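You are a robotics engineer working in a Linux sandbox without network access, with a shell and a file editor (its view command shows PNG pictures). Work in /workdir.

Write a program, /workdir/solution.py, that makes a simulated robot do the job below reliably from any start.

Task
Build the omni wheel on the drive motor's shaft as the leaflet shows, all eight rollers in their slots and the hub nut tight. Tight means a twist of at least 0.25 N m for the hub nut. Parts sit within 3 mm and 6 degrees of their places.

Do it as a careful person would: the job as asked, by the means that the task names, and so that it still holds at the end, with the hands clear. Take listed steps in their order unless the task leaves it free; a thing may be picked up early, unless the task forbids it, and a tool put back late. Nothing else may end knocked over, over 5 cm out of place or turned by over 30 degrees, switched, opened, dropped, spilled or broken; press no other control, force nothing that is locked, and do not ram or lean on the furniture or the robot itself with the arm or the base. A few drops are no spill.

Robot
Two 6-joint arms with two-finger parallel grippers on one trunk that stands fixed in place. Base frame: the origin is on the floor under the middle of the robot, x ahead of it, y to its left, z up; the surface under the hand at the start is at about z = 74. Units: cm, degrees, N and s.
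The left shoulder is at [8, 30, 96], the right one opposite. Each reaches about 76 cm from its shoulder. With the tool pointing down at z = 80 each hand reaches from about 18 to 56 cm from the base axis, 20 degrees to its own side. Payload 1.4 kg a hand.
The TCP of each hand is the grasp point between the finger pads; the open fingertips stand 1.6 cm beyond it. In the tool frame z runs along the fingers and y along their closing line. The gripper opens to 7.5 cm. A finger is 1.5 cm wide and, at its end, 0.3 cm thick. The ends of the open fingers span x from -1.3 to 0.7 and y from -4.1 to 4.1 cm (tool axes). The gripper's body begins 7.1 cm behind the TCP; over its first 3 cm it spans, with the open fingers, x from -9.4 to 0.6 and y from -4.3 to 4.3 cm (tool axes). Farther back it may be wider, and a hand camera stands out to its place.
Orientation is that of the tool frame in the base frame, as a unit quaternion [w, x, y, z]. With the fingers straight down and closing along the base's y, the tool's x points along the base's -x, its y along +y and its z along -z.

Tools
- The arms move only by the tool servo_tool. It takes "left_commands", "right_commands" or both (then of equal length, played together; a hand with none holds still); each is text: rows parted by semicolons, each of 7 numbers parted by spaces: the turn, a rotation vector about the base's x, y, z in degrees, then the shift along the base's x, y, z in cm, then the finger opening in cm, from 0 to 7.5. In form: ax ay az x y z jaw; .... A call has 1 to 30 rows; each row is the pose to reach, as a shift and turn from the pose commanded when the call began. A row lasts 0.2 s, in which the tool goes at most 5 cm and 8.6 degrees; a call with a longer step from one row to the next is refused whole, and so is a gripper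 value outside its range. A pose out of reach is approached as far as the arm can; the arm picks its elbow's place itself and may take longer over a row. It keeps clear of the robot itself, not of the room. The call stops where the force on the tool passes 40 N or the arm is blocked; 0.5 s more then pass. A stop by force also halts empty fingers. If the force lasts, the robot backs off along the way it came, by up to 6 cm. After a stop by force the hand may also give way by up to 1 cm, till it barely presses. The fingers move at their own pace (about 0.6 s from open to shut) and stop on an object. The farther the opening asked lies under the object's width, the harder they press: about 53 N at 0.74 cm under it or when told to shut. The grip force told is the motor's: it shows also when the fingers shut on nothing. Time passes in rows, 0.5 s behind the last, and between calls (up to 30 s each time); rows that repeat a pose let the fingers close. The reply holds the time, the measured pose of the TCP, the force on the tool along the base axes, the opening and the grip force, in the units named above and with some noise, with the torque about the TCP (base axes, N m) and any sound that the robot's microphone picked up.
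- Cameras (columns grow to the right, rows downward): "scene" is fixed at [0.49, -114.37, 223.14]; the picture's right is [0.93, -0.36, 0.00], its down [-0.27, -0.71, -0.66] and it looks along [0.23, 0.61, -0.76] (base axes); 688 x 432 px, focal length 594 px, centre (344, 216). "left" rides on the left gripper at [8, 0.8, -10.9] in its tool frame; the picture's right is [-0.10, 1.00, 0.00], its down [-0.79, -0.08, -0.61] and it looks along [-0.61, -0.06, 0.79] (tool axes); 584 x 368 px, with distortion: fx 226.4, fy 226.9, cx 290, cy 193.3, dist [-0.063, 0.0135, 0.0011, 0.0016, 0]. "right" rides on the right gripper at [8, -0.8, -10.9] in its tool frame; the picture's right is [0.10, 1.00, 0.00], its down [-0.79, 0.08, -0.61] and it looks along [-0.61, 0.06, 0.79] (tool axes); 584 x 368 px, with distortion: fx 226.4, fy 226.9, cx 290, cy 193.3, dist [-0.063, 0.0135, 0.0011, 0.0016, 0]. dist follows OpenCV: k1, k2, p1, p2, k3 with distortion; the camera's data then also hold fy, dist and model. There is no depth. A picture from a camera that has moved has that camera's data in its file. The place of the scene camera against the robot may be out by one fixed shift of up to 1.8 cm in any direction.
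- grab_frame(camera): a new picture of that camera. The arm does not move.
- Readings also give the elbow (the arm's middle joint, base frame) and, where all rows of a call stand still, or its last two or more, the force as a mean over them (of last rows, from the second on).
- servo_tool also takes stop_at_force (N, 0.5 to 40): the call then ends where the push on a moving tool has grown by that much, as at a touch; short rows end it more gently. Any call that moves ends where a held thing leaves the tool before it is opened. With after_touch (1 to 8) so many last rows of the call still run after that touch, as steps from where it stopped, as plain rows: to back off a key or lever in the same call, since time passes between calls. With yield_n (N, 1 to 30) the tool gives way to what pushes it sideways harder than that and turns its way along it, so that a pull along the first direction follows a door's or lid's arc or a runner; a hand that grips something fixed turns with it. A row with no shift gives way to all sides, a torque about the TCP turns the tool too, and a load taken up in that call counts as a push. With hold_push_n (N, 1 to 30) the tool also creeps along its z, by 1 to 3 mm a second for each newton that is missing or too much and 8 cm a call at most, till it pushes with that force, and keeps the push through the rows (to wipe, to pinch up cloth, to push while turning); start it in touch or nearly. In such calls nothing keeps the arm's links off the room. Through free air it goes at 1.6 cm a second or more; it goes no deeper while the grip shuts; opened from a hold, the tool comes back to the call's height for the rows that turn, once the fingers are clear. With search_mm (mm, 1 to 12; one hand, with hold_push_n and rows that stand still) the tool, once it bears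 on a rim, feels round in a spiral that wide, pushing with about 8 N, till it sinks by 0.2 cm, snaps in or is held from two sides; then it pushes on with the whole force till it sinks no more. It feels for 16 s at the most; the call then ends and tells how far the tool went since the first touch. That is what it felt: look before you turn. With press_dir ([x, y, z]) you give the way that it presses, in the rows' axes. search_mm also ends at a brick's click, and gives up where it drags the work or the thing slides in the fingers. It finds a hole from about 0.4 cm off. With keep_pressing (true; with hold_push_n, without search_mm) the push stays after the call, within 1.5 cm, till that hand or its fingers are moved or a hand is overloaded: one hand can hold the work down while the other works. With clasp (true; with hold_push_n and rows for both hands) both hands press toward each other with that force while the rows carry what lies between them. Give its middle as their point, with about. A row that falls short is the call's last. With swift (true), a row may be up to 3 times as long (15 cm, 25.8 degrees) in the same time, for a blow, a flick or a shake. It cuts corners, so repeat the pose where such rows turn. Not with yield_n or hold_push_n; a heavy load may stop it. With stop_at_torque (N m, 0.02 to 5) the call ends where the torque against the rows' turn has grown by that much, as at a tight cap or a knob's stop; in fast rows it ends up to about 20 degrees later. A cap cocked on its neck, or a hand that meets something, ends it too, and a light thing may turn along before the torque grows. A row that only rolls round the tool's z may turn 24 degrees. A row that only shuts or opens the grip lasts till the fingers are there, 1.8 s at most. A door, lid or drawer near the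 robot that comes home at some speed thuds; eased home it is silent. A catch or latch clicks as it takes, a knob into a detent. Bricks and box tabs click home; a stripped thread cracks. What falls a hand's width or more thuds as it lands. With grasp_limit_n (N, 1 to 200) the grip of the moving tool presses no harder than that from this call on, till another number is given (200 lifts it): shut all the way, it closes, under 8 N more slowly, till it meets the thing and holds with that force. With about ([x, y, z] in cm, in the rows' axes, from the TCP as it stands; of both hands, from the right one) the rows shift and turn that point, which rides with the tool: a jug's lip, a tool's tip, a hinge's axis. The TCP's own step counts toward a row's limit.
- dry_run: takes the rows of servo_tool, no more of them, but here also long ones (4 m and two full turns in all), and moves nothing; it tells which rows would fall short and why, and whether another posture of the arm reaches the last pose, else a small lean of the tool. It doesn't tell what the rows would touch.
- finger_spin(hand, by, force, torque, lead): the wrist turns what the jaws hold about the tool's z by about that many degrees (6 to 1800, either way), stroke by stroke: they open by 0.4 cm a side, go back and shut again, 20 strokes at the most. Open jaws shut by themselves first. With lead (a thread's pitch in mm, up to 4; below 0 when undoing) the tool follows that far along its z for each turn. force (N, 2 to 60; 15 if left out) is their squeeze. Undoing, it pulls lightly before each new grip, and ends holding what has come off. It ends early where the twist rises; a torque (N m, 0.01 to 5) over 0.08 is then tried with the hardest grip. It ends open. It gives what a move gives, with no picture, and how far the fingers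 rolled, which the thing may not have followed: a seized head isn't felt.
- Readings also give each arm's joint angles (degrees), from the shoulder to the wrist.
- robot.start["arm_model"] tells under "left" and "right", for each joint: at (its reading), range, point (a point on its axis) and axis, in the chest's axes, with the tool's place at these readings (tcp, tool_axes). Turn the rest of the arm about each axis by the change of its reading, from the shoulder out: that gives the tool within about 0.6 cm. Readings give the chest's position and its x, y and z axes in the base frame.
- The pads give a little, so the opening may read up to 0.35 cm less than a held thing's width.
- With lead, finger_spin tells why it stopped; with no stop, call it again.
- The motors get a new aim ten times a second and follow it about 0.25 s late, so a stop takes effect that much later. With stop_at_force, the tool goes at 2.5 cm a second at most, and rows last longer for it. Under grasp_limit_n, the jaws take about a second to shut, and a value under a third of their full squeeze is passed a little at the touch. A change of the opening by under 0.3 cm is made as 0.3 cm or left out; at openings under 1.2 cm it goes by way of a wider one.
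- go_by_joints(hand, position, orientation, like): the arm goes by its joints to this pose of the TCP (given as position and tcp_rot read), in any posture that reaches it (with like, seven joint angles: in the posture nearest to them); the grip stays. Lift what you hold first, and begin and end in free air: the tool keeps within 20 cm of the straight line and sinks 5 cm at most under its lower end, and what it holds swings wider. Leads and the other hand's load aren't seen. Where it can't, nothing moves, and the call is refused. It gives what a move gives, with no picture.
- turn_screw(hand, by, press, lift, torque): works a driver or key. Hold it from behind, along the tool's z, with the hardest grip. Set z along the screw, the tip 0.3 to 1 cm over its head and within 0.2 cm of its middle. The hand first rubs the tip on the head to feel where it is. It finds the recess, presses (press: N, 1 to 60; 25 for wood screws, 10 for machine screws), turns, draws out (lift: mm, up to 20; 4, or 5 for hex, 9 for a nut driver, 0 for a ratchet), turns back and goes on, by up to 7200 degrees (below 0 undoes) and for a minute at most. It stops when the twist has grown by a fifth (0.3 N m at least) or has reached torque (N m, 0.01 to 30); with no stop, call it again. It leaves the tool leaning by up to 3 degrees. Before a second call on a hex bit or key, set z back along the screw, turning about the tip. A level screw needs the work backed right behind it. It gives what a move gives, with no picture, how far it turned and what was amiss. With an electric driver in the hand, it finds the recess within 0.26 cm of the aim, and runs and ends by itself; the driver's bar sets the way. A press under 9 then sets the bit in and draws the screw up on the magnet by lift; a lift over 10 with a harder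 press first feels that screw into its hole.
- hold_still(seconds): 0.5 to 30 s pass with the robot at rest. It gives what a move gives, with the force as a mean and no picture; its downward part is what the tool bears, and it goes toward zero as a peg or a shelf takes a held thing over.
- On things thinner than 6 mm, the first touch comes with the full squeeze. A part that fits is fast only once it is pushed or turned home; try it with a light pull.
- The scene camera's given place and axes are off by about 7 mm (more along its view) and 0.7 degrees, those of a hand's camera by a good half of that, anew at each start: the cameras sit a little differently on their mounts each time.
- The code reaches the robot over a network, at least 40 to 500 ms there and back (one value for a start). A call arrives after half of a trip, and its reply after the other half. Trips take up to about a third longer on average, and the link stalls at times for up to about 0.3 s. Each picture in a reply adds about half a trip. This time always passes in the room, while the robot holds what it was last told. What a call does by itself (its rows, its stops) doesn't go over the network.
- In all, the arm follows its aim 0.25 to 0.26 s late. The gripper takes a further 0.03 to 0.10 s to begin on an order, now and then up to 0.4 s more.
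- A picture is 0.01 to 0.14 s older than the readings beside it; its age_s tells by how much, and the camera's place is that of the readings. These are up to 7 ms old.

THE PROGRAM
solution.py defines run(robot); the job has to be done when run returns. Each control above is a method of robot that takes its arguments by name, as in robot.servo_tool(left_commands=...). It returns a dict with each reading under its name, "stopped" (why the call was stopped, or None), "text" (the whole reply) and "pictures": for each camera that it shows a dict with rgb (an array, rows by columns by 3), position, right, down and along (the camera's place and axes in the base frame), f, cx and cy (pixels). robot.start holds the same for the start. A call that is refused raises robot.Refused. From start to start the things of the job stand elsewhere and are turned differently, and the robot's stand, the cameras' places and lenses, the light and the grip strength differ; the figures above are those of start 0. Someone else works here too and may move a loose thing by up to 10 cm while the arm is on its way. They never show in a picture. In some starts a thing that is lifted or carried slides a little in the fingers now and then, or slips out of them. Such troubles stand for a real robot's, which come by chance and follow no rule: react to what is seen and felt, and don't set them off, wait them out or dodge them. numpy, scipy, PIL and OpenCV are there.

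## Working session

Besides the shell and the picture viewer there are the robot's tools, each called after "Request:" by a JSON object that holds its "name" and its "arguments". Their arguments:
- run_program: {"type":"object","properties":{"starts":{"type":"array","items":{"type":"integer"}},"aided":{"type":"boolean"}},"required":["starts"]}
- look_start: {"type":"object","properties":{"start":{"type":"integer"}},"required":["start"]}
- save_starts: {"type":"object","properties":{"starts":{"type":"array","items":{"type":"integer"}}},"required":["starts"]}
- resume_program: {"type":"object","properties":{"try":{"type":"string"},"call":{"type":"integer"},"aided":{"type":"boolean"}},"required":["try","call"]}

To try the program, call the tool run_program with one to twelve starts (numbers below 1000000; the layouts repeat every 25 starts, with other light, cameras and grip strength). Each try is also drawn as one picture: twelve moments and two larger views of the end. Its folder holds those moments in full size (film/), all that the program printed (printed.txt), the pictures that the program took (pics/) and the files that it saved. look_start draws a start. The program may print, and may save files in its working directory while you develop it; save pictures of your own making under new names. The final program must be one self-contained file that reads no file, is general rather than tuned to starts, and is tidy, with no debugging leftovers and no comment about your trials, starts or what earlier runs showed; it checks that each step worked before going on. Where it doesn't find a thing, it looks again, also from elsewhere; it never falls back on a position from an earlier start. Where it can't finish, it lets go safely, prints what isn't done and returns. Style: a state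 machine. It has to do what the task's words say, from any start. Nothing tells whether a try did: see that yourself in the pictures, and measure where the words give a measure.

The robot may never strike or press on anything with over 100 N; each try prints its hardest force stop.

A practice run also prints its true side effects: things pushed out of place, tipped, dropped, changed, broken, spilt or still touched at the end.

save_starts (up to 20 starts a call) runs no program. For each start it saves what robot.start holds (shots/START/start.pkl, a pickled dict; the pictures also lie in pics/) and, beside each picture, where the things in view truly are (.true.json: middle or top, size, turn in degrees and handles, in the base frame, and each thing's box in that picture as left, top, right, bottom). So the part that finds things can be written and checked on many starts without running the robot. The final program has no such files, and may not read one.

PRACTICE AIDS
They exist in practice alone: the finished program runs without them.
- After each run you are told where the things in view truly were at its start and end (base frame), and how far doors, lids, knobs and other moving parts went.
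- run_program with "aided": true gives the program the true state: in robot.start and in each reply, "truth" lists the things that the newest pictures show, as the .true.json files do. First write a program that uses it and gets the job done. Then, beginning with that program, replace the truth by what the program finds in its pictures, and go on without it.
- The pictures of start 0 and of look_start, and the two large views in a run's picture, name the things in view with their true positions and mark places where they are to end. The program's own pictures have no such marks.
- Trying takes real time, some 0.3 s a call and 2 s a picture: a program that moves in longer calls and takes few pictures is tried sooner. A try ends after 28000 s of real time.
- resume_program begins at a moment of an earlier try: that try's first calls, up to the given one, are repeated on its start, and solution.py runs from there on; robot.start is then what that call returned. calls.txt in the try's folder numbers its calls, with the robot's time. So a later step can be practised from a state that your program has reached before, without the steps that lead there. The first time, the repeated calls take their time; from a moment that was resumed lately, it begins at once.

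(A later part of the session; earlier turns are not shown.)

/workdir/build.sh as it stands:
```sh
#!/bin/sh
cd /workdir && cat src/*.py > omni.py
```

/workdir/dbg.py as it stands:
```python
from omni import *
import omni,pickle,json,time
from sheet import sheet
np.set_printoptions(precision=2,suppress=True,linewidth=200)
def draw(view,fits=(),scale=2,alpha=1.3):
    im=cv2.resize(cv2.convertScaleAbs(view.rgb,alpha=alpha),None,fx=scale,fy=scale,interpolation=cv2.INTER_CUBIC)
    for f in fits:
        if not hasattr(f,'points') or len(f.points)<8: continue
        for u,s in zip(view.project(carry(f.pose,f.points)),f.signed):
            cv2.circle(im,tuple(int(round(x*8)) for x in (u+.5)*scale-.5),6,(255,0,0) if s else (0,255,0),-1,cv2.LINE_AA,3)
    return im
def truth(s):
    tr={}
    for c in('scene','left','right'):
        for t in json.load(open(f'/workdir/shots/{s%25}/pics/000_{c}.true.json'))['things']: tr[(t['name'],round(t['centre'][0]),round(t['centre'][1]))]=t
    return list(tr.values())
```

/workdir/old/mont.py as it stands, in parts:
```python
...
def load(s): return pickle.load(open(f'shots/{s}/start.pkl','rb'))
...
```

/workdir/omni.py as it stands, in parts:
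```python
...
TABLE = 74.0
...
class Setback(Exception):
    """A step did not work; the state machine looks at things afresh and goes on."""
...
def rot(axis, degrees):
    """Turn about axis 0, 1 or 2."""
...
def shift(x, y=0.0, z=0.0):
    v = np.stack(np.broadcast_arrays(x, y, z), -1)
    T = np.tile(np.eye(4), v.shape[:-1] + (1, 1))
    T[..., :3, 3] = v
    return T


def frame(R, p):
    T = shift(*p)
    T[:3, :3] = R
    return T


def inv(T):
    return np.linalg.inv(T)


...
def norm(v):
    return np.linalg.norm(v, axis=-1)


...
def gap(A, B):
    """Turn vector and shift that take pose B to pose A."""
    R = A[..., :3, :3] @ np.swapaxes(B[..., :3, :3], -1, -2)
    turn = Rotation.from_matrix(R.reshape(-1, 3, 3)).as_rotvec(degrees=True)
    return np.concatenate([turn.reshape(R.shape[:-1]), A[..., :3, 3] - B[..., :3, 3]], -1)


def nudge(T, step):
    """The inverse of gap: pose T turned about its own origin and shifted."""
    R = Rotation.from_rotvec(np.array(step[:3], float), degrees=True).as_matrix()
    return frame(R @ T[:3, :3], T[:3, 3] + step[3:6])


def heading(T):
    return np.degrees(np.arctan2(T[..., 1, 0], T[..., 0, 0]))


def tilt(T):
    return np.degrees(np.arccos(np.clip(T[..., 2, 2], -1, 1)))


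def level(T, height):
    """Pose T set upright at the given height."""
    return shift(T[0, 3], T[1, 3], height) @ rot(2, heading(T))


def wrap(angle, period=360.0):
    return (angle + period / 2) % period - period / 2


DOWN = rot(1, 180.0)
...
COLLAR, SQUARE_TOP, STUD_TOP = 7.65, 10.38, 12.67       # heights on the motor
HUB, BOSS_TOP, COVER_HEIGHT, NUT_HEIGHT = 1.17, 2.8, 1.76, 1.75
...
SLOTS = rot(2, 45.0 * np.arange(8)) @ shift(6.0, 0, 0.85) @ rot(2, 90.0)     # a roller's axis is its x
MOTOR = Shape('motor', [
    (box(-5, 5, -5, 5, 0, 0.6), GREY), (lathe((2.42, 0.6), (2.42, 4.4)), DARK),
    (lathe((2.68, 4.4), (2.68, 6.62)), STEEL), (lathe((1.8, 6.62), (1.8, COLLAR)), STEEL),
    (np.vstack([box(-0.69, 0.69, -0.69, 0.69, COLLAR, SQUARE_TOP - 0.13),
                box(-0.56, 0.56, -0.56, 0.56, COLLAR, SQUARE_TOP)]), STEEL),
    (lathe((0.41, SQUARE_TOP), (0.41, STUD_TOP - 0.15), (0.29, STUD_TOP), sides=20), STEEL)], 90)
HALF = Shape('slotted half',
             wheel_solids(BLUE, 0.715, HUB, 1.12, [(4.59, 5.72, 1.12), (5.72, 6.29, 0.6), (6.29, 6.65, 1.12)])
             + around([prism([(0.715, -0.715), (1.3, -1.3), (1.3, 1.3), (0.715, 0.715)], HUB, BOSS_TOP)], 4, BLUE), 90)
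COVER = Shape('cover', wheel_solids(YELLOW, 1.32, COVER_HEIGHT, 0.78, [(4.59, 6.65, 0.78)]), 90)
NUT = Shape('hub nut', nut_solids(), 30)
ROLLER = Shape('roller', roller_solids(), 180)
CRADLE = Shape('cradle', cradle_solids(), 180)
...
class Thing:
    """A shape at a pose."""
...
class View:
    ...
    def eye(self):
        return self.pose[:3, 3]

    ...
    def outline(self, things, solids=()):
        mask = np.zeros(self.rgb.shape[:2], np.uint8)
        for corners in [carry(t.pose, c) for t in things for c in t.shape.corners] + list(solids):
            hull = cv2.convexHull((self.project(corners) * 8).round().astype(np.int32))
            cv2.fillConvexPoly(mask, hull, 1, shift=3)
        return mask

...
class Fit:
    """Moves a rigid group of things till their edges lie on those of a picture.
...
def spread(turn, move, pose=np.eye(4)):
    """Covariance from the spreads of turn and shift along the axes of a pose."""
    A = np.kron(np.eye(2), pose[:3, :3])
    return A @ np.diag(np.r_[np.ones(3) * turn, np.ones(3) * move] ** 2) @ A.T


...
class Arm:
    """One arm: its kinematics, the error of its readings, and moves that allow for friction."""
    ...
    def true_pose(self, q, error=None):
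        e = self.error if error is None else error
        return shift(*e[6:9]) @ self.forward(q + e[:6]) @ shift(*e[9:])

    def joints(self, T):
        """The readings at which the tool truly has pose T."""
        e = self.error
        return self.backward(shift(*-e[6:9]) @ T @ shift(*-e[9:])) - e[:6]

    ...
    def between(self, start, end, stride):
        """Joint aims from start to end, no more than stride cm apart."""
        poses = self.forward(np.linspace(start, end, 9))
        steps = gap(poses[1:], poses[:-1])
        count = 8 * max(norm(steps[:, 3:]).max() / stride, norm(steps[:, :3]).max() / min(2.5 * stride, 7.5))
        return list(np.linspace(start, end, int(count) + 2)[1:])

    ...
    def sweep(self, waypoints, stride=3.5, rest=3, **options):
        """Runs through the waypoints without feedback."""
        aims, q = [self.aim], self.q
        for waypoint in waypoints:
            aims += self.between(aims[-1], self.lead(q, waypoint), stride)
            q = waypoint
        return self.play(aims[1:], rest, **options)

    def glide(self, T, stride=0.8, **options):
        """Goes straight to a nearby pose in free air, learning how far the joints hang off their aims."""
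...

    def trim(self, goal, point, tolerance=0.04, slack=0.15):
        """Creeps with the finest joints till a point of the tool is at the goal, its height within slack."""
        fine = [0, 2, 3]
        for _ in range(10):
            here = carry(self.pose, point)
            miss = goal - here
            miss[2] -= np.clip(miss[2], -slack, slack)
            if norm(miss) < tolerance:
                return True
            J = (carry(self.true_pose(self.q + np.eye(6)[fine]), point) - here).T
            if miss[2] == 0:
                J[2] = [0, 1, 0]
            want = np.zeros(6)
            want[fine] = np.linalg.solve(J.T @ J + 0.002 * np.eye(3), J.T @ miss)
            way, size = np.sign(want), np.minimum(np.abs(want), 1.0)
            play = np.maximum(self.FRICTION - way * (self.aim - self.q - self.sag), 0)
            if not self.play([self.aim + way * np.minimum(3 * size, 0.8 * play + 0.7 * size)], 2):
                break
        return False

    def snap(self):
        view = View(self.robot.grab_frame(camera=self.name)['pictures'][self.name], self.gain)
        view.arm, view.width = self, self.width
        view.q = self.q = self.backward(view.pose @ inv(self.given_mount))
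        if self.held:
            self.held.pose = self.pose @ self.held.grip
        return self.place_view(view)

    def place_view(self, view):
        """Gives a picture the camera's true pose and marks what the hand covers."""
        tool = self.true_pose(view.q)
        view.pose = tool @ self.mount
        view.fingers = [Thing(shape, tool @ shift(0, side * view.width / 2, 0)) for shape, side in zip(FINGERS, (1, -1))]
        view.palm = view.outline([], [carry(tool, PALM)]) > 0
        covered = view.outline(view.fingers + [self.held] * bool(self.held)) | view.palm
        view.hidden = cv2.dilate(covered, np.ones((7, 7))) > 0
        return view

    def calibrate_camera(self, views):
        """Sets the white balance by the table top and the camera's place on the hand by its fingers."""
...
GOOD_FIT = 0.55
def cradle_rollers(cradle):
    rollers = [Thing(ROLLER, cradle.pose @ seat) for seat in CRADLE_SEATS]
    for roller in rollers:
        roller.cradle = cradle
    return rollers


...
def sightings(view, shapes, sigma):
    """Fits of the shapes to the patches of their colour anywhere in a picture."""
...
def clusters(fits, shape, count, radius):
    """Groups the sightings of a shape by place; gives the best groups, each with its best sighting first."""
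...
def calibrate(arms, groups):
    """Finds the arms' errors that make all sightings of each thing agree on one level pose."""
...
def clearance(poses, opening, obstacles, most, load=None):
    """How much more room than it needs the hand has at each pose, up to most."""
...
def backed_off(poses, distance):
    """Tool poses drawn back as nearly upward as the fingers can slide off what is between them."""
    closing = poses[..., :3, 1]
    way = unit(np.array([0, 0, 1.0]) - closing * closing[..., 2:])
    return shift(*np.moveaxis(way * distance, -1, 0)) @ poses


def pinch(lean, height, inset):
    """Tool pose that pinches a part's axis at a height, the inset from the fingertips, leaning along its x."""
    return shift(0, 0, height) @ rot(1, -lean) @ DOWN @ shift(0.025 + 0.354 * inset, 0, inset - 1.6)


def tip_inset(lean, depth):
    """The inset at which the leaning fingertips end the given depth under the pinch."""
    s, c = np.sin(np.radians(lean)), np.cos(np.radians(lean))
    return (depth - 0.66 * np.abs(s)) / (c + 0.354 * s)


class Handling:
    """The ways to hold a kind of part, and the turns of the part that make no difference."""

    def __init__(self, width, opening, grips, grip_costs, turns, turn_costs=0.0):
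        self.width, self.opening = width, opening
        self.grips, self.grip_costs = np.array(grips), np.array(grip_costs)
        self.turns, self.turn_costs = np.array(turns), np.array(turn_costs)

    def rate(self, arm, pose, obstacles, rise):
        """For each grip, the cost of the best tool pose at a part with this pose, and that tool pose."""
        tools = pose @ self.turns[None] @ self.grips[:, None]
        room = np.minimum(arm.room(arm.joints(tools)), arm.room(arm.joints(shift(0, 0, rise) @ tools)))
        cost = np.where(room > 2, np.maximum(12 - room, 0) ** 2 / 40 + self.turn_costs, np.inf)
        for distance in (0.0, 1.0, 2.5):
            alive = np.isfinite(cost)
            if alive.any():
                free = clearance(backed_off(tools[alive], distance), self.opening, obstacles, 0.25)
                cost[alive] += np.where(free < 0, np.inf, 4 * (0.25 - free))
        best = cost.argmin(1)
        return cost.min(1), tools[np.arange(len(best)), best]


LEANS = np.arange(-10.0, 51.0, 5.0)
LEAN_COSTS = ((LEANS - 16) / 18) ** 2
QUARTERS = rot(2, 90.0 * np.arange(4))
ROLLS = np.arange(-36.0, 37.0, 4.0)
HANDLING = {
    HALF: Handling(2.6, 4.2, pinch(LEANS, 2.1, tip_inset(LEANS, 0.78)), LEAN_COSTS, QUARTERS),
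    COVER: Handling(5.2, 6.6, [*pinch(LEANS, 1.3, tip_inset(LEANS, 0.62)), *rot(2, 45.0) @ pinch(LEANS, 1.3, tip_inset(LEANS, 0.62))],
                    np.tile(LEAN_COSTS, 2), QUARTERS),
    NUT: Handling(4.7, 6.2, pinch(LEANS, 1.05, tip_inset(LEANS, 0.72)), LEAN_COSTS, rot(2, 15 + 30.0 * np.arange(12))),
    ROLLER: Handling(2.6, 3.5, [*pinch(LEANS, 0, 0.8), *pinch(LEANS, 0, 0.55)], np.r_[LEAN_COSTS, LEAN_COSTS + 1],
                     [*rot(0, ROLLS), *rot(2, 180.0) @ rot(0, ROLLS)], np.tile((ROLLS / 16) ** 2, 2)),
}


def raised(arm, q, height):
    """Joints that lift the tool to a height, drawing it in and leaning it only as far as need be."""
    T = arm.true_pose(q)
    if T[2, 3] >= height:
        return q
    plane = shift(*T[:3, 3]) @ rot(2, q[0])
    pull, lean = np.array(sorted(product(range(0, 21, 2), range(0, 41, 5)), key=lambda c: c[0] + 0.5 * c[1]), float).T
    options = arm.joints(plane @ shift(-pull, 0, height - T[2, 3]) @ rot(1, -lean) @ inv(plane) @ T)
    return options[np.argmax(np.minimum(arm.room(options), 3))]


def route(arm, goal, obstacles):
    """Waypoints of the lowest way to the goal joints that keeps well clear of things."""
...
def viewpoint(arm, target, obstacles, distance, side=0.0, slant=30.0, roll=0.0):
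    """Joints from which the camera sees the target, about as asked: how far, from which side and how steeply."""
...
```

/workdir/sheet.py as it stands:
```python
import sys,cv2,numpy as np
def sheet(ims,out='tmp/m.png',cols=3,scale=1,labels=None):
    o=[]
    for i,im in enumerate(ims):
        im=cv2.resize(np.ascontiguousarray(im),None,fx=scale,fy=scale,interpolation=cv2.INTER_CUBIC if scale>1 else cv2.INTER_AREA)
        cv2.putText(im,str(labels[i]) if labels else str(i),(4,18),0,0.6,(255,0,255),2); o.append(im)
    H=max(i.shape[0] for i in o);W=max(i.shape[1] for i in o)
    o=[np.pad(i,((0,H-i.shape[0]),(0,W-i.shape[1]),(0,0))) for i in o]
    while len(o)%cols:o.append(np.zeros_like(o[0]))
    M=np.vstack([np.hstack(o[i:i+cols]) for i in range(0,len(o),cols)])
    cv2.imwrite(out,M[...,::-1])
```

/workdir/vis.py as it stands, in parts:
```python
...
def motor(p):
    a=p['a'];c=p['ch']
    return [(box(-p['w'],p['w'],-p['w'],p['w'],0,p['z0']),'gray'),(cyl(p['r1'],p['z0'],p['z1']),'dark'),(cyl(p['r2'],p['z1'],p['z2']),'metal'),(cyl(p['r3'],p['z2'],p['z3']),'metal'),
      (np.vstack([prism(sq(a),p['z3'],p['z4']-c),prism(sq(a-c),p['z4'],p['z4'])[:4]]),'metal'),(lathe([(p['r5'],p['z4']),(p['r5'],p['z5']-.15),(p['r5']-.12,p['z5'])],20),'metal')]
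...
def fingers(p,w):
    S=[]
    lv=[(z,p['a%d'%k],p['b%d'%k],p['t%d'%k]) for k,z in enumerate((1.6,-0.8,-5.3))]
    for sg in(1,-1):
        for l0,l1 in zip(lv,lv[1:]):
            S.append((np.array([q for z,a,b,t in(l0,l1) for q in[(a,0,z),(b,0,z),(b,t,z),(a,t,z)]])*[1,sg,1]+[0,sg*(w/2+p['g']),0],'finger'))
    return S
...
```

```bash
cd /workdir && python - <<'E'
s=open('src/d_arm.py').read()
i=s.index("    def trim(");j=s.index("    def snap(")
s=s[:i]+'''    def jacobian(self, point):
        """Turn and shift of a point of the tool for one degree of each joint."""
        at = shift(*point)
        return 100 * gap(self.true_pose(self.q + 0.01 * np.eye(6)) @ at, self.pose @ at)

    def give(self, point, force, torque=(0, 0, 0)):
        """How far the aims must lead the joints to bear on a point of the tool with a force and torque."""
        J = self.jacobian(point)
        return (J[:, :3] @ torque + np.degrees(J[:, 3:]) @ force / 100) / self.STIFFNESS

    def trim(self, goal, point, tolerance=0.06, slack=None):
        """Creeps with the finest joints till a point of the tool is at the goal, its height within slack.

        With no slack given, it ends over the goal, so that the shoulder alone brings it down there.
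        """
        fine = [0, 3] if slack is None else [0, 2, 3]
        for _ in range(7):
            J = self.jacobian(point)[:, 3:]
            miss = goal - carry(self.pose, point)
            if slack is None:
                miss, J = miss - J[1] * miss[2] / J[1, 2], J - np.outer(J[:, 2], J[1]) / J[1, 2]
            else:
                miss[2] -= np.clip(miss[2], -slack, slack)
            if norm(miss) < tolerance:
                return True
            want = np.zeros(6)
            want[fine] = np.linalg.solve(J[fine] @ J[fine].T + 0.002 * np.eye(len(fine)), J[fine] @ miss)
            way, size = np.sign(want), np.minimum(np.abs(want), 1.0)
            play = np.maximum(self.FRICTION - way * (self.aim - self.q - self.sag), 0)
            if not self.play([self.aim + way * np.minimum(3 * size, 0.8 * play + 0.7 * size)], 2):
                break
        return False

    def dip(self, depth):
        """Lowers the tool with the shoulder alone, which keeps it on a true line."""
        aim = self.aim.copy()
        aim[1] = self.q[1] + self.sag[1] + self.FRICTION[1] - depth / self.jacobian(np.zeros(3))[1, 5]
        return self.play(self.between(self.aim, aim, 0.25), 3)

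    def rub(self, point, offsets, push):
        """Presses a point of the tool down with a force while it follows offsets of turn and shift."""
        start = self.pose @ shift(*point)
        goals = self.joints(np.array([nudge(start, offset) for offset in offsets]) @ shift(*-point))
        steps = np.diff(goals, axis=0, prepend=self.q[None])
        way = np.clip(steps / 0.08, -1, 1)
        way[:, 1] = 0.7
        return self.play(goals + self.sag + way * self.FRICTION + self.give(point, [0, 0, -push]), 2)

    def relax(self):
        """Takes all push off whatever the tool touches."""
        return self.play(self.between(self.aim, self.q + self.sag, 0.6), 1)

    def set_jaw(self, opening, **options):
        self.jaw = opening
        return self.play([self.aim], 2, **options)

'''+s[j:]
s=s.replace("    LEVER =","    STIFFNESS = np.radians([80.0, 80.0, 80.0, 10.0, 10.0, 10.0])   # N m for each degree\n    LEVER =")
s=s.replace('''        covered = view.outline(view.fingers + [self.held] * bool(self.held)) | view.palm
        view.hidden = cv2.dilate(covered, np.ones((7, 7))) > 0
''','''        view.hand = cv2.dilate(view.outline(view.fingers) | view.palm, np.ones((5, 5))) > 0
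        view.hidden = cv2.dilate(view.outline([self.held] if self.held else []), np.ones((5, 5))) > 0
        view.hidden |= cv2.dilate(view.hand.astype(np.uint8), np.ones((3, 3))) > 0
''')
open('src/d_arm.py','w').write(s)

s=open('src/f_plan.py').read()
i=s.index("class Handling");j=s.index("def raised(")
s=s[:i]+'''class Handling:
    """How a kind of part is held and seated.

    grips are tool poses in the part's frame; turns are the turns of the part that make no difference.
    The tight fit begins at the height entry over the seat; from hover the part can move freely.
    """

    def __init__(self, width, openings, hover, entry, grips, grip_costs, turns, turn_costs=0.0):
        self.width, (self.opening, self.release), self.hover, self.entry = width, openings, hover, entry
        self.grips, self.grip_costs = np.array(grips), np.array(grip_costs)
        self.turns, self.turn_costs = np.array(turns), np.array(turn_costs)

    def rate(self, arm, pose, obstacles, opening, rise):
        """For each grip, the cost of holding a part at this pose in the best way, and the turn that takes."""
        tools = pose @ self.turns[None] @ self.grips[:, None]
        room = np.minimum(arm.room(arm.joints(tools)), arm.room(arm.joints(shift(0, 0, rise) @ tools)))
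        cost = np.where(room > 1.5, np.maximum(12 - room, 0) ** 2 / 50 + self.turn_costs, np.inf)
        free = np.full(cost.shape, 0.2)
        for distance in (0.1, 1.0, 2.5):
            alive = np.isfinite(cost) & (free > -0.3)
            if alive.any():
                free[alive] = np.minimum(free[alive], clearance(backed_off(tools[alive], distance), opening, obstacles, 0.2))
        cost += np.where(free > -0.3, 40 * (0.2 - free) ** 2, np.inf)
        return cost.min(1), self.turns[cost.argmin(1)]


LEANS = np.arange(-10.0, 51.0, 5.0)
LEAN_COSTS = ((LEANS - 16) / 18) ** 2
QUARTERS = rot(2, 90.0 * np.arange(4))
ROLLS = np.arange(-36.0, 37.0, 3.0)
COVER_GRIPS = pinch(LEANS, 1.3, tip_inset(LEANS, 0.62))
HANDLING = {
    HALF: Handling(2.6, (4.2, 3.8), 6.5, SQUARE_TOP - COLLAR,
                   pinch(LEANS, 2.1, tip_inset(LEANS, 0.78)), LEAN_COSTS, QUARTERS),
    ROLLER: Handling(2.6, (3.6, 3.15), 2.6, 1.37,
                     [*pinch(LEANS, 0, 0.8), *pinch(LEANS, 0, 0.55)], np.r_[LEAN_COSTS, LEAN_COSTS + 1],
                     [*rot(0, ROLLS), *rot(2, 180.0) @ rot(0, ROLLS)], np.tile((ROLLS / 16) ** 2, 2)),
    COVER: Handling(5.2, (6.6, 6.2), 5.2, BOSS_TOP - HUB,
                    [*COVER_GRIPS, *rot(2, 45.0) @ COVER_GRIPS], np.tile(LEAN_COSTS, 2), QUARTERS),
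    NUT: Handling(4.7, (6.2, 5.8), 3.6, STUD_TOP - COLLAR - HUB - COVER_HEIGHT,
                  pinch(LEANS, 1.05, tip_inset(LEANS, 0.72)), LEAN_COSTS, rot(2, 15 + 30.0 * np.arange(12))),
}


class Job:
    """One part's way into a seat: the arm, the grip, and the part's turn at both ends."""

    def __init__(self, cost, arm, part, seat, grip, turn_from, turn_to):
        self.cost, self.arm, self.part, self.seat = cost, arm, part, seat
        self.grip, self.turn_from, self.turn_to = grip, turn_from, turn_to
        self.handling = HANDLING[part.shape]


'''+s[j:]
open('src/f_plan.py','w').write(s)
E
cat > src/g_task.py <<'E'


# ---------------------------------------------------------------- the job

SURVEY = [(15, 26, 100, 0), (-35, 26, 100, 0), (-25, 38, 98, 5), (8, 38, 98, 5)]   # bearing, reach, height, lean
CLOSE_VIEWS = [(26, -50, 25, -30), (22, -20, 45, 0), (26, 10, 20, 0), (22, 40, 40, 20), (26, 60, 25, 30)]
PARK = (45, 25, 100, 0)
SEATS = ['half', *range(8), 'cover', 'nut']
SEAT_SHAPES = {'half': HALF, 'cover': COVER, 'nut': NUT, **dict.fromkeys(range(8), ROLLER)}
SEAT_POSES = {'half': np.eye(4), 'cover': shift(0, 0, HUB), 'nut': shift(0, 0, HUB + COVER_HEIGHT), **dict(enumerate(SLOTS))}


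class Builder:
    """The state machine. Each state is a method that returns the next state."""

    def __init__(self, robot):
        self.arms = [Arm(robot, 'left'), Arm(robot, 'right')]
        self.motor, self.cradles, self.loose, self.mounted = None, [], [], {}
        self.job, self.tight = None, False

    def run(self):
        state = self.survey
        while state:
            state = state()

    # ---- what is where

    def things(self, *but):
        known = [self.motor, *self.cradles, *self.loose, *self.mounted.values()]
        return [t for t in known if t and t.grip is None and t not in but]

    def seat_pose(self, seat):
        base = self.mounted['half'].pose if 'half' in self.mounted else self.motor.pose @ shift(0, 0, COLLAR)
        return base @ SEAT_POSES[seat]

    def look(self, arm):
        """Takes a picture and notes how the held part lies in the fingers."""
        view = arm.snap()
        part = arm.held
        if part:
            spin = 0.01 if part.shape is ROLLER else 1.0
            sigma = spread([spin, 4.0, 1.5], [0.25, 0.05, 0.25], part.pose @ self.job.grip @ inv(level(self.job.grip, 0)) if 0 else arm.pose @ rot(1, -heading(part.grip) * 0))
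            axes = arm.pose @ frame(np.array([part.grip[:3, 0], [0, 1, 0], np.cross(part.grip[:3, 0], [0, 1, 0])]).T, np.zeros(3)) if part.shape is ROLLER else arm.pose
            sigma = spread([spin, 4.0, 1.5], [0.25, 0.05, 0.25], axes)
            fit = Fit(view, [part], view.fingers + self.things(), part.pose, sigma, (10, 6, 4, 3, 2, 2), view.hand)
            if fit.quality > 0.4:
                part.pose, part.grip = fit.pose, inv(arm.pose) @ fit.pose
                arm.place_view(view)
        return view

    def see_wheel(self, view):
        """Corrects where the motor and all on it are for the arm that took the picture."""
        wheel = [part for seat, part in self.mounted.items() if seat != 'nut'] or [self.motor]
        prior = level(wheel[0].pose, TABLE + COLLAR * bool(self.mounted))
        fit = Fit(view, wheel, self.things(*wheel), prior, spread([0.5, 0.5, 2], [0.6, 0.6, 0.25]), (12, 8, 5, 3, 2, 2))
        if fit.quality < GOOD_FIT:
            return False
        motion = fit.motion
        for thing in [self.motor, *self.mounted.values()]:
            thing.pose = motion @ thing.pose
        return True

    def see_loose(self, view, part):
        """Corrects where a loose part lies, with its cradle if it has one."""
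        group = [part.cradle, *(r for r in self.loose if r.cradle is part.cradle)] if part.cradle else [part]
        sigma = spread([0.5, 0.5, 3], [0.6, 0.6, 0.2])
        fit = Fit(view, group, self.things(*group), level(group[0].pose, TABLE), sigma, (12, 8, 5, 3, 2, 2))
        if fit.quality < GOOD_FIT:
            return False
        motion = fit.motion
        for thing in group:
            thing.pose = motion @ thing.pose
        return True

    # ---- moving about

    def station(self, arm, bearing, reach, height, lean):
        return arm.joints(shift(*arm.base[:2], 0) @ rot(2, 1.0 * bearing * arm.side) @ shift(reach, 0, height) @ rot(1, -1.0 * lean) @ DOWN)

    def travel(self, arm, goal, rest=3):
        """Takes an arm to the goal joints, after the other arm has made way."""
        for other in self.arms:
            if other is not arm:
                self.park(other)
        if not arm.sweep(route(arm, goal, self.things()), rest=rest):
            raise Setback('the %s arm was stopped on its way' % arm.name)

    def park(self, arm):
        goal = self.station(arm, *PARK)
        if np.abs(arm.q - goal).max() > 6:
            arm.sweep(route(arm, goal, self.things()), rest=0)

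    # ---- states

    def survey(self):
        for arm in self.arms:
            arm.sweep([raised(arm, arm.q, 98.0), self.station(arm, *PARK)], rest=0)
        views, fits = [], []
        for arm in self.arms:
            for station, arm.jaw in zip(SURVEY, (7.5, 6.0, 7.5, 6.0)):
                self.travel(arm, self.station(arm, *station))
                views.append(arm.snap())
            arm.calibrate_camera(views[-len(SURVEY):])
        big = (MOTOR, HALF, COVER, CRADLE)
        fits = [fit for view in views for fit in sightings(view, big, spread(5, 2))]
        self.map_out(views, fits)
        for arm in self.arms[::-1]:
            for distance, side, slant, roll in CLOSE_VIEWS:
                goal = viewpoint(arm, self.motor.place + [0, 0, 3], self.things(), distance, side, slant, roll)
                if goal is not None:
                    self.travel(arm, goal)
                    views.append(arm.snap())
                    fits += sightings(views[-1], big, spread(5, 2))
        self.map_out(views, fits)
        nuts = clusters([fit for view in views for fit in sightings(view, [NUT], spread(1, 0.3))], NUT, 1, 4)
        self.loose += [Thing(NUT, level(group[0].pose, TABLE)) for group in nuts]
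        return self.choose

    def map_out(self, views, fits):
        groups = [group for shape in (MOTOR, HALF, COVER, CRADLE) for group in clusters(fits, shape, 1 + (shape is CRADLE), 9)]
        found = [Thing(group[0].shape, pose) for group, pose in zip(groups, calibrate(self.arms, groups))]
        for view in views:
            view.arm.place_view(view)
        self.motor = next((t for t in found if t.shape is MOTOR), None)
        self.cradles = [t for t in found if t.shape is CRADLE]
        self.loose = [t for t in found if t.shape in (HALF, COVER)] + [r for c in self.cradles for r in cradle_rollers(c)]

    def options(self, parts, seats):
        """The cheapest job for each part and seat."""
        handling = HANDLING[parts[0].shape]
        jobs = [[None] * len(seats) for _ in parts]
        for arm in self.arms:
            takes = [handling.rate(arm, part.pose, self.things(*[part] * (part.shape in (ROLLER, NUT))), handling.opening, 2.5) for part in parts]
            for j, seat in enumerate(seats):
                pose = self.seat_pose(seat)
                body = [Thing(parts[0].shape, pose)] * (parts[0].shape in (HALF, COVER))
                cost_to, turn_to = handling.rate(arm, pose, self.things(*parts) + body, handling.release, handling.hover)
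                for i, (cost_from, turn_from) in enumerate(takes):
                    costs = cost_from + cost_to + handling.grip_costs
                    k = costs.argmin()
                    if jobs[i][j] is None or costs[k] < jobs[i][j].cost:
                        jobs[i][j] = Job(costs[k], arm, parts[i], seat, handling.grips[k], turn_from[k], turn_to[k])
        return jobs

    def choose(self):
        open_seats = [seat for seat in SEATS if seat not in self.mounted]
        if not open_seats:
            return None
        shape = SEAT_SHAPES[open_seats[0]]
        seats = [seat for seat in open_seats if SEAT_SHAPES[seat] is shape]
        parts = [part for part in self.loose if part.shape is shape]
        jobs = self.options(parts, seats)
        costs = np.array([[min(job.cost, 100) for job in row] for row in jobs])
        chosen = [jobs[i][j] for i, j in zip(*linear_sum_assignment(costs))]
        self.job = min(chosen, key=lambda job: job.cost + 3 * (self.job is not None and job.arm is not self.job.arm))
        if not np.isfinite(self.job.cost):
            raise Setback('no way')
        return self.fetch

    def fetch(self):
        job = self.job
        arm, part = job.arm, job.part
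        grasp = lambda: part.pose @ job.turn_from @ job.grip
        arm.jaw = job.handling.opening
        self.travel(arm, raised(arm, arm.joints(backed_off(grasp(), 2.5)), grasp()[2, 3] + 5))
        for distance in (2.5, 0.0):
            if not self.see_loose(self.look(arm), part):
                raise Setback('the %s is not where it was' % part.shape.name)
            arm.glide(backed_off(grasp(), distance))
        arm.trim(grasp()[:3, 3], np.zeros(3), 0.08, 0.1)
        arm.set_jaw(0.0)
        if abs(arm.width - job.handling.width) > 0.5:
            raise Setback('the fingers missed the %s' % part.shape.name)
        part.grip = inv(job.grip)
        part.grip[[0, 2], 3] = (inv(arm.pose) @ part.pose)[[0, 2], 3]
        arm.held, part.cradle = part, None
        arm.glide(shift(0, 0, 2.5) @ arm.pose)
        self.look(arm)
        return self.carry

    def over_seat(self, height):
        """The tool pose that holds the part at a height over its seat."""
        job = self.job
        return shift(0, 0, height) @ self.seat_pose(job.seat) @ job.turn_to @ inv(job.part.grip)

    def offset(self):
        """Where the held part is from its seat."""
        return self.job.part.place - self.seat_pose(self.job.seat)[:3, 3]

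    def carry(self):
        arm, hover = self.job.arm, self.job.handling.hover
        self.travel(arm, raised(arm, arm.joints(self.over_seat(hover)), self.over_seat(hover + 1)[2, 3]))
        self.see_wheel(self.look(arm))
        arm.glide(self.over_seat(hover))
        return self.seat

    def seat(self):
        job = self.job
        arm, part, entry = job.arm, job.part, job.handling.entry
        for attempt in range(4):
            arm.trim(self.seat_pose(job.seat)[:3, 3] + [0, 0, self.offset()[2]], part.grip[:3, 3], 0.12, 0.4)
            arm.glide(self.over_seat(entry + 0.5))
            self.see_wheel(self.look(arm))
            arm.glide(self.over_seat(entry + 0.45))
            arm.trim(self.seat_pose(job.seat)[:3, 3] + [0, 0, entry], part.grip[:3, 3], 0.05)
            arm.dip(self.offset()[2] - entry + 0.9)
            if self.offset()[2] > entry - 0.35:
                t = np.arange(1, 29)
                r = 0.3 * t / 28
                arm.rub(part.grip[:3, 3], np.c_[0 * t, 0 * t, 1.5 * np.sin(t * 0.5), r * np.cos(t * 0.8), r * np.sin(t * 0.8), 0 * t], 3.0)
            if self.offset()[2] < entry - 0.35:
                arm.sweep([arm.joints(self.over_seat(-0.4))], 0.4)
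                if self.offset()[2] < 0.3:
                    return self.release
            self.look(arm)
            arm.glide(self.over_seat(entry + 0.5))
        raise Setback('it does not go in')

    def release(self):
        job = self.job
        arm, part = job.arm, job.part
        arm.relax()
        arm.held = part.grip = None
        arm.set_jaw(job.handling.release)
        arm.glide(backed_off(arm.pose, 2.5))
        self.loose.remove(part)
        part.pose = self.seat_pose(job.seat)
        self.mounted[job.seat] = part
        self.see_wheel(self.look(arm))
        return self.choose


def run(robot):
    Builder(robot).run()
E
python - <<'E'
s=open('/workdir/src/g_task.py').read()
import re
s=re.sub(r"            sigma = spread\(\[spin, 4.0, 1.5\], \[0.25, 0.05, 0.25\], part.pose @ self.job.grip.*\n","",s)
open('/workdir/src/g_task.py','w').write(s)
E
./build.sh
cat > dev.py <<'E'
"""logging wrapper around omni.py"""
import sys,os,pickle,time,traceback,json
sys.path.insert(0,'/workdir')
from dbg import *
LOG=open('dev.txt','w'); CALLS=[]; STATE={'n':0,'t':0,'truth':None}
def log(*a): print(*a,file=LOG,flush=True)
def f2(v): return '['+' '.join('%.2f'%x for x in np.ravel(v))+']'
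class Rec:
    def __init__(s,r): s.r=r; s.start=r.start; s.Refused=r.Refused; CALLS.append(('start',None,r.start))
    def __getattr__(s,name):
        def call(**kw):
            out=getattr(s.r,name)(**kw); STATE['n']+=1; STATE['t']=out.get('time',STATE['t']); STATE['last']=out
            CALLS.append((name,kw,{k:v for k,v in out.items()}))
            if out.get('stopped'): log('    !! stopped',STATE['n'],out['stopped'])
            tx=out.get('text','')
            for line in tx.split('\n'):
                if 'sound' in line.lower() or 'heard' in line.lower(): log('    !!',STATE['n'],line)
            if name=='grab_frame': STATE['truth']=out.get('truth')
            return out
        return call
B=[None]; VIEW=[None,[]]
def flush():
    v,fits=VIEW
    if v is not None: cv2.imwrite('v%04d.jpg'%v.n,draw(v,fits)[:600,:,::-1],[cv2.IMWRITE_JPEG_QUALITY,85])
    VIEW[:]=[None,[]]
def wrapm(cls,name,after,before=None):
    f=getattr(cls,name,None)
    if f is None: return
    def g(self,*a,**k):
        if before: before(self,*a,**k)
        r=f(self,*a,**k); after(self,r,*a,**k); return r
    g.__name__=name; setattr(cls,name,g)
def where(arm):
    b=B[0]; s='f%s w%.2f'%(f2(arm.force),arm.width)
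    if arm.held and b.job and b.job.seat in omni.SEAT_POSES:
        S=b.seat_pose(b.job.seat); g=gap(arm.held.pose,S@b.job.turn_to)
        if norm(g[3:])<8: s='off%s rot%s '%(f2(g[3:]@S[:3,:3]),f2(g[:3]@S[:3,:3]))+s
    return s
def snapped(arm,v):
    flush(); v.n=STATE['n']; VIEW[0]=v
    T=STATE['truth']; b=B[0]
    if T and b.job:
        T=T['things'] if isinstance(T,dict) else T
        H=[t for t in T if t['name']=='slotted wheel half']
        nm={ROLLER:'roller',HALF:'slotted wheel half',COVER:'wheel cover',NUT:'hub nut'}[b.job.part.shape]
        P=sorted([t for t in T if t['name']==nm],key=lambda t:norm(t['centre']-b.job.part.place))
        if P:
            s='   truth %s yaw %s tilt %s'%(P[0]['centre'],P[0]['yaw'],P[0]['tilt'])
            if H and 'half' in b.mounted and b.job.seat in omni.SEAT_POSES:
                S=shift(*H[0]['centre'])@shift(0,0,-1.4)@rot(2,heading(b.mounted['half'].pose)+wrap(H[0]['yaw']-heading(b.mounted['half'].pose),90))@SEAT_POSES[b.job.seat]
                s+=' off'+f2(carry(inv(S),P[0]['centre'])-[0,0,{ROLLER:0,COVER:.88,NUT:.88,HALF:1.4}[b.job.part.shape]])
            log(s)
def fitted(f,r,view,group,*a,**k):
    if view is VIEW[0] and f.quality>.2: VIEW[1].append(f)
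    if B[0].job and hasattr(view,'n'): log('   fit',view.n,group[0].shape.name,'q%.2f n%.0f b%.2f'%(f.quality,f.seen,f.bias),f2(gap(f.pose,group[0].pose)))
wrapm(Arm,'snap',snapped); wrapm(Fit,'__init__',fitted)
for m in('glide','trim','dip','rub','relax','set_jaw','sweep'): wrapm(Arm,m,lambda a,r,*x,m=m,**k:B[0].job and log('  ',m,STATE['n'],'' if r else 'FALSE',where(a)))
def chosen(b,r):
    j=b.job
    if j: log(' job',j.arm.name,j.part.shape.name,f2(j.part.place),'->',j.seat if np.ndim(j.seat)==0 else f2(j.seat[:3,3]),'cost %.1f lean %.0f'%(j.cost,180-tilt(j.grip)),'tilts %.0f %.0f'%(tilt(j.turn_from),tilt(j.turn_to)))
wrapm(Builder,'choose',chosen)
wrapm(Builder,'survey',lambda b,r:[log(' ',t.shape.name,f2(t.place),'%.1f'%heading(t.pose)) for t in b.things() if t.shape is not ROLLER]+[log(' err',f2(a.error),f2((a.mount-a.given_mount)[:3,3])) for a in b.arms])
def snapshot(b,name):
    for a in b.arms: a.robot=None
    names={id(v):k for k,v in vars(omni).items() if isinstance(v,Shape)}; names.update({id(h):('H',s.name) for s,h in HANDLING.items()})
    class P(pickle.Pickler):
        def persistent_id(s,o): return names.get(id(o))
    try: P(open('s%04d_%s.pkl'%(STATE['n'],name),'wb')).dump({k:v for k,v in vars(b).items() if k not in('views','fits')})
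    finally:
        for a in b.arms: a.robot=STATE['robot']
def restore(path,robot):
    class U(pickle.Unpickler):
        def persistent_load(s,k): return [h for sh,h in HANDLING.items() if sh.name==k[1]][0] if isinstance(k,tuple) else getattr(omni,k)
    b=Builder.__new__(Builder); vars(b).update(U(open(path,'rb')).load())
    for a in b.arms: a.robot=robot
    return b
for m in('survey','choose','fetch','carry','seat','release','verify','recover','search','engage','tighten','inspect','finish','put_down'):
    def before(b,*a,m=m):
        log('%s @%d t=%.0f'%(m.upper(),STATE['n'],STATE['t']))
        if m in('choose','seat','engage','tighten','recover','inspect'): snapshot(b,m)
    wrapm(Builder,m,lambda *a:None,before)
_si=Setback.__init__
def si(s,*a): _si(s,*a); log('** SETBACK',STATE['n'],*a); print('setback@%d'%STATE['n'],*a)
Setback.__init__=si
def run(robot,resume=None,body=None):
    r=STATE['robot']=Rec(robot); t=time.time()
    try:
        if resume:
            base=os.path.basename(resume); STATE['n']=int(base[1:5]); b=B[0]=restore(resume,r)
            if body: body(b)
            else: b.run(getattr(b,base[6:-4]))
        else:
            b=B[0]=Builder(r); b.run()
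    except Exception: log(traceback.format_exc()); print(traceback.format_exc()[-600:])
    flush(); pickle.dump(CALLS,open('calls.pkl','wb')); print('mounted',list(B[0].mounted),'real %.0f s'%(time.time()-t))
E
sed -i 's/    def run(self):/    def run(self, state=None):/; s/        state = self.survey$/        state = state or self.survey/' src/g_task.py; ./build.sh
cat > solution.py <<'E'
import sys
sys.path.insert(0,'/workdir')
import dev
def run(robot): dev.run(robot)
E
```

```text
(no output)
```

Request:
{"name": "run_program", "arguments": {"starts": [6], "aided": true}}

```text
start 6: the program ran to its end; ended at 191 s after 103 calls; force stops 0; side effects: ow lower is still touched; picture: runs/015_start6/film.png
truly, at the start (base frame, cm): slotted wheel half middle [30.8, 22.7, 75.4], turned -97.0 degrees; wheel cover middle [34.2, 4.1, 74.9], turned -54.0 degrees; roller middle [34.2, 48.7, 76.1], turned -103.0 degrees; roller middle [38.7, 47.7, 76.1], turned -103.0 degrees; roller middle [43.2, 46.7, 76.1], turned -103.0 degrees; roller middle [47.6, 45.7, 76.1], turned -103.0 degrees; roller middle [42.9, -27.2, 76.1], turned -77.0 degrees; roller middle [47.4, -26.2, 76.1], turned -77.0 degrees; roller middle [51.9, -25.2, 76.1], turned -77.0 degrees; roller middle [56.4, -24.2, 76.1], turned -77.0 degrees; hub nut middle [49.6, -7.4, 74.9], turned -131.0 degrees; roller cradle middle [49.7, -25.7, 75.1], turned -77.0 degrees; roller cradle middle [41.0, 47.2, 75.1], turned -103.0 degrees; parts board middle [39.7, -71.0, 74.8], turned -90.0 degrees; tape measure middle [83.0, -32.0, 77.3], turned -65.0 degrees
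truly, at the end (base frame, cm): slotted wheel half middle [44.7, 15.1, 85.8], turned -180.0 degrees; wheel cover middle [34.2, 4.1, 74.9], turned -54.0 degrees; roller middle [34.2, 48.7, 76.1], turned -103.0 degrees; roller middle [38.7, 47.7, 76.1], turned -103.0 degrees; roller middle [43.2, 46.7, 76.1], turned -103.0 degrees; roller middle [47.6, 45.7, 76.1], turned -103.0 degrees; roller middle [42.9, -27.2, 76.1], turned -77.0 degrees; roller middle [47.4, -26.2, 76.1], turned -77.0 degrees; roller middle [51.9, -25.2, 76.1], turned -77.0 degrees; roller middle [56.4, -24.2, 76.1], turned -77.0 degrees; hub nut middle [49.6, -7.4, 74.9], turned -131.0 degrees; wheel leaflet middle [76.8, 9.1, 87.3], turned -88.0 degrees; roller cradle middle [41.0, 47.2, 75.1], turned -103.0 degrees; link middle [34.0, -71.0, 75.9], turned -90.0 degrees; parts board middle [39.7, -71.0, 74.8], turned -90.0 degrees; roller cradle middle [49.7, -25.7, 75.1], turned -77.0 degrees
setback@103 it does not go in
Traceback (most recent call last):
  File "/workdir/dev.py", line 93, in run
    b=B[0]=Builder(r); b.run()
                       ~~~~~^^
  File "/workdir/omni.py", line 956, in run
    state = state()
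  File "/workdir/dev.py", line 31, in g
    r=f(self,*a,**k); after(self,r,*a,**k); return r
  File "/workdir/omni.py", line 1148, in seat
    raise Setback('it does not go in')
omni.Setback: it does not go in

mounted [] real 72 s
```

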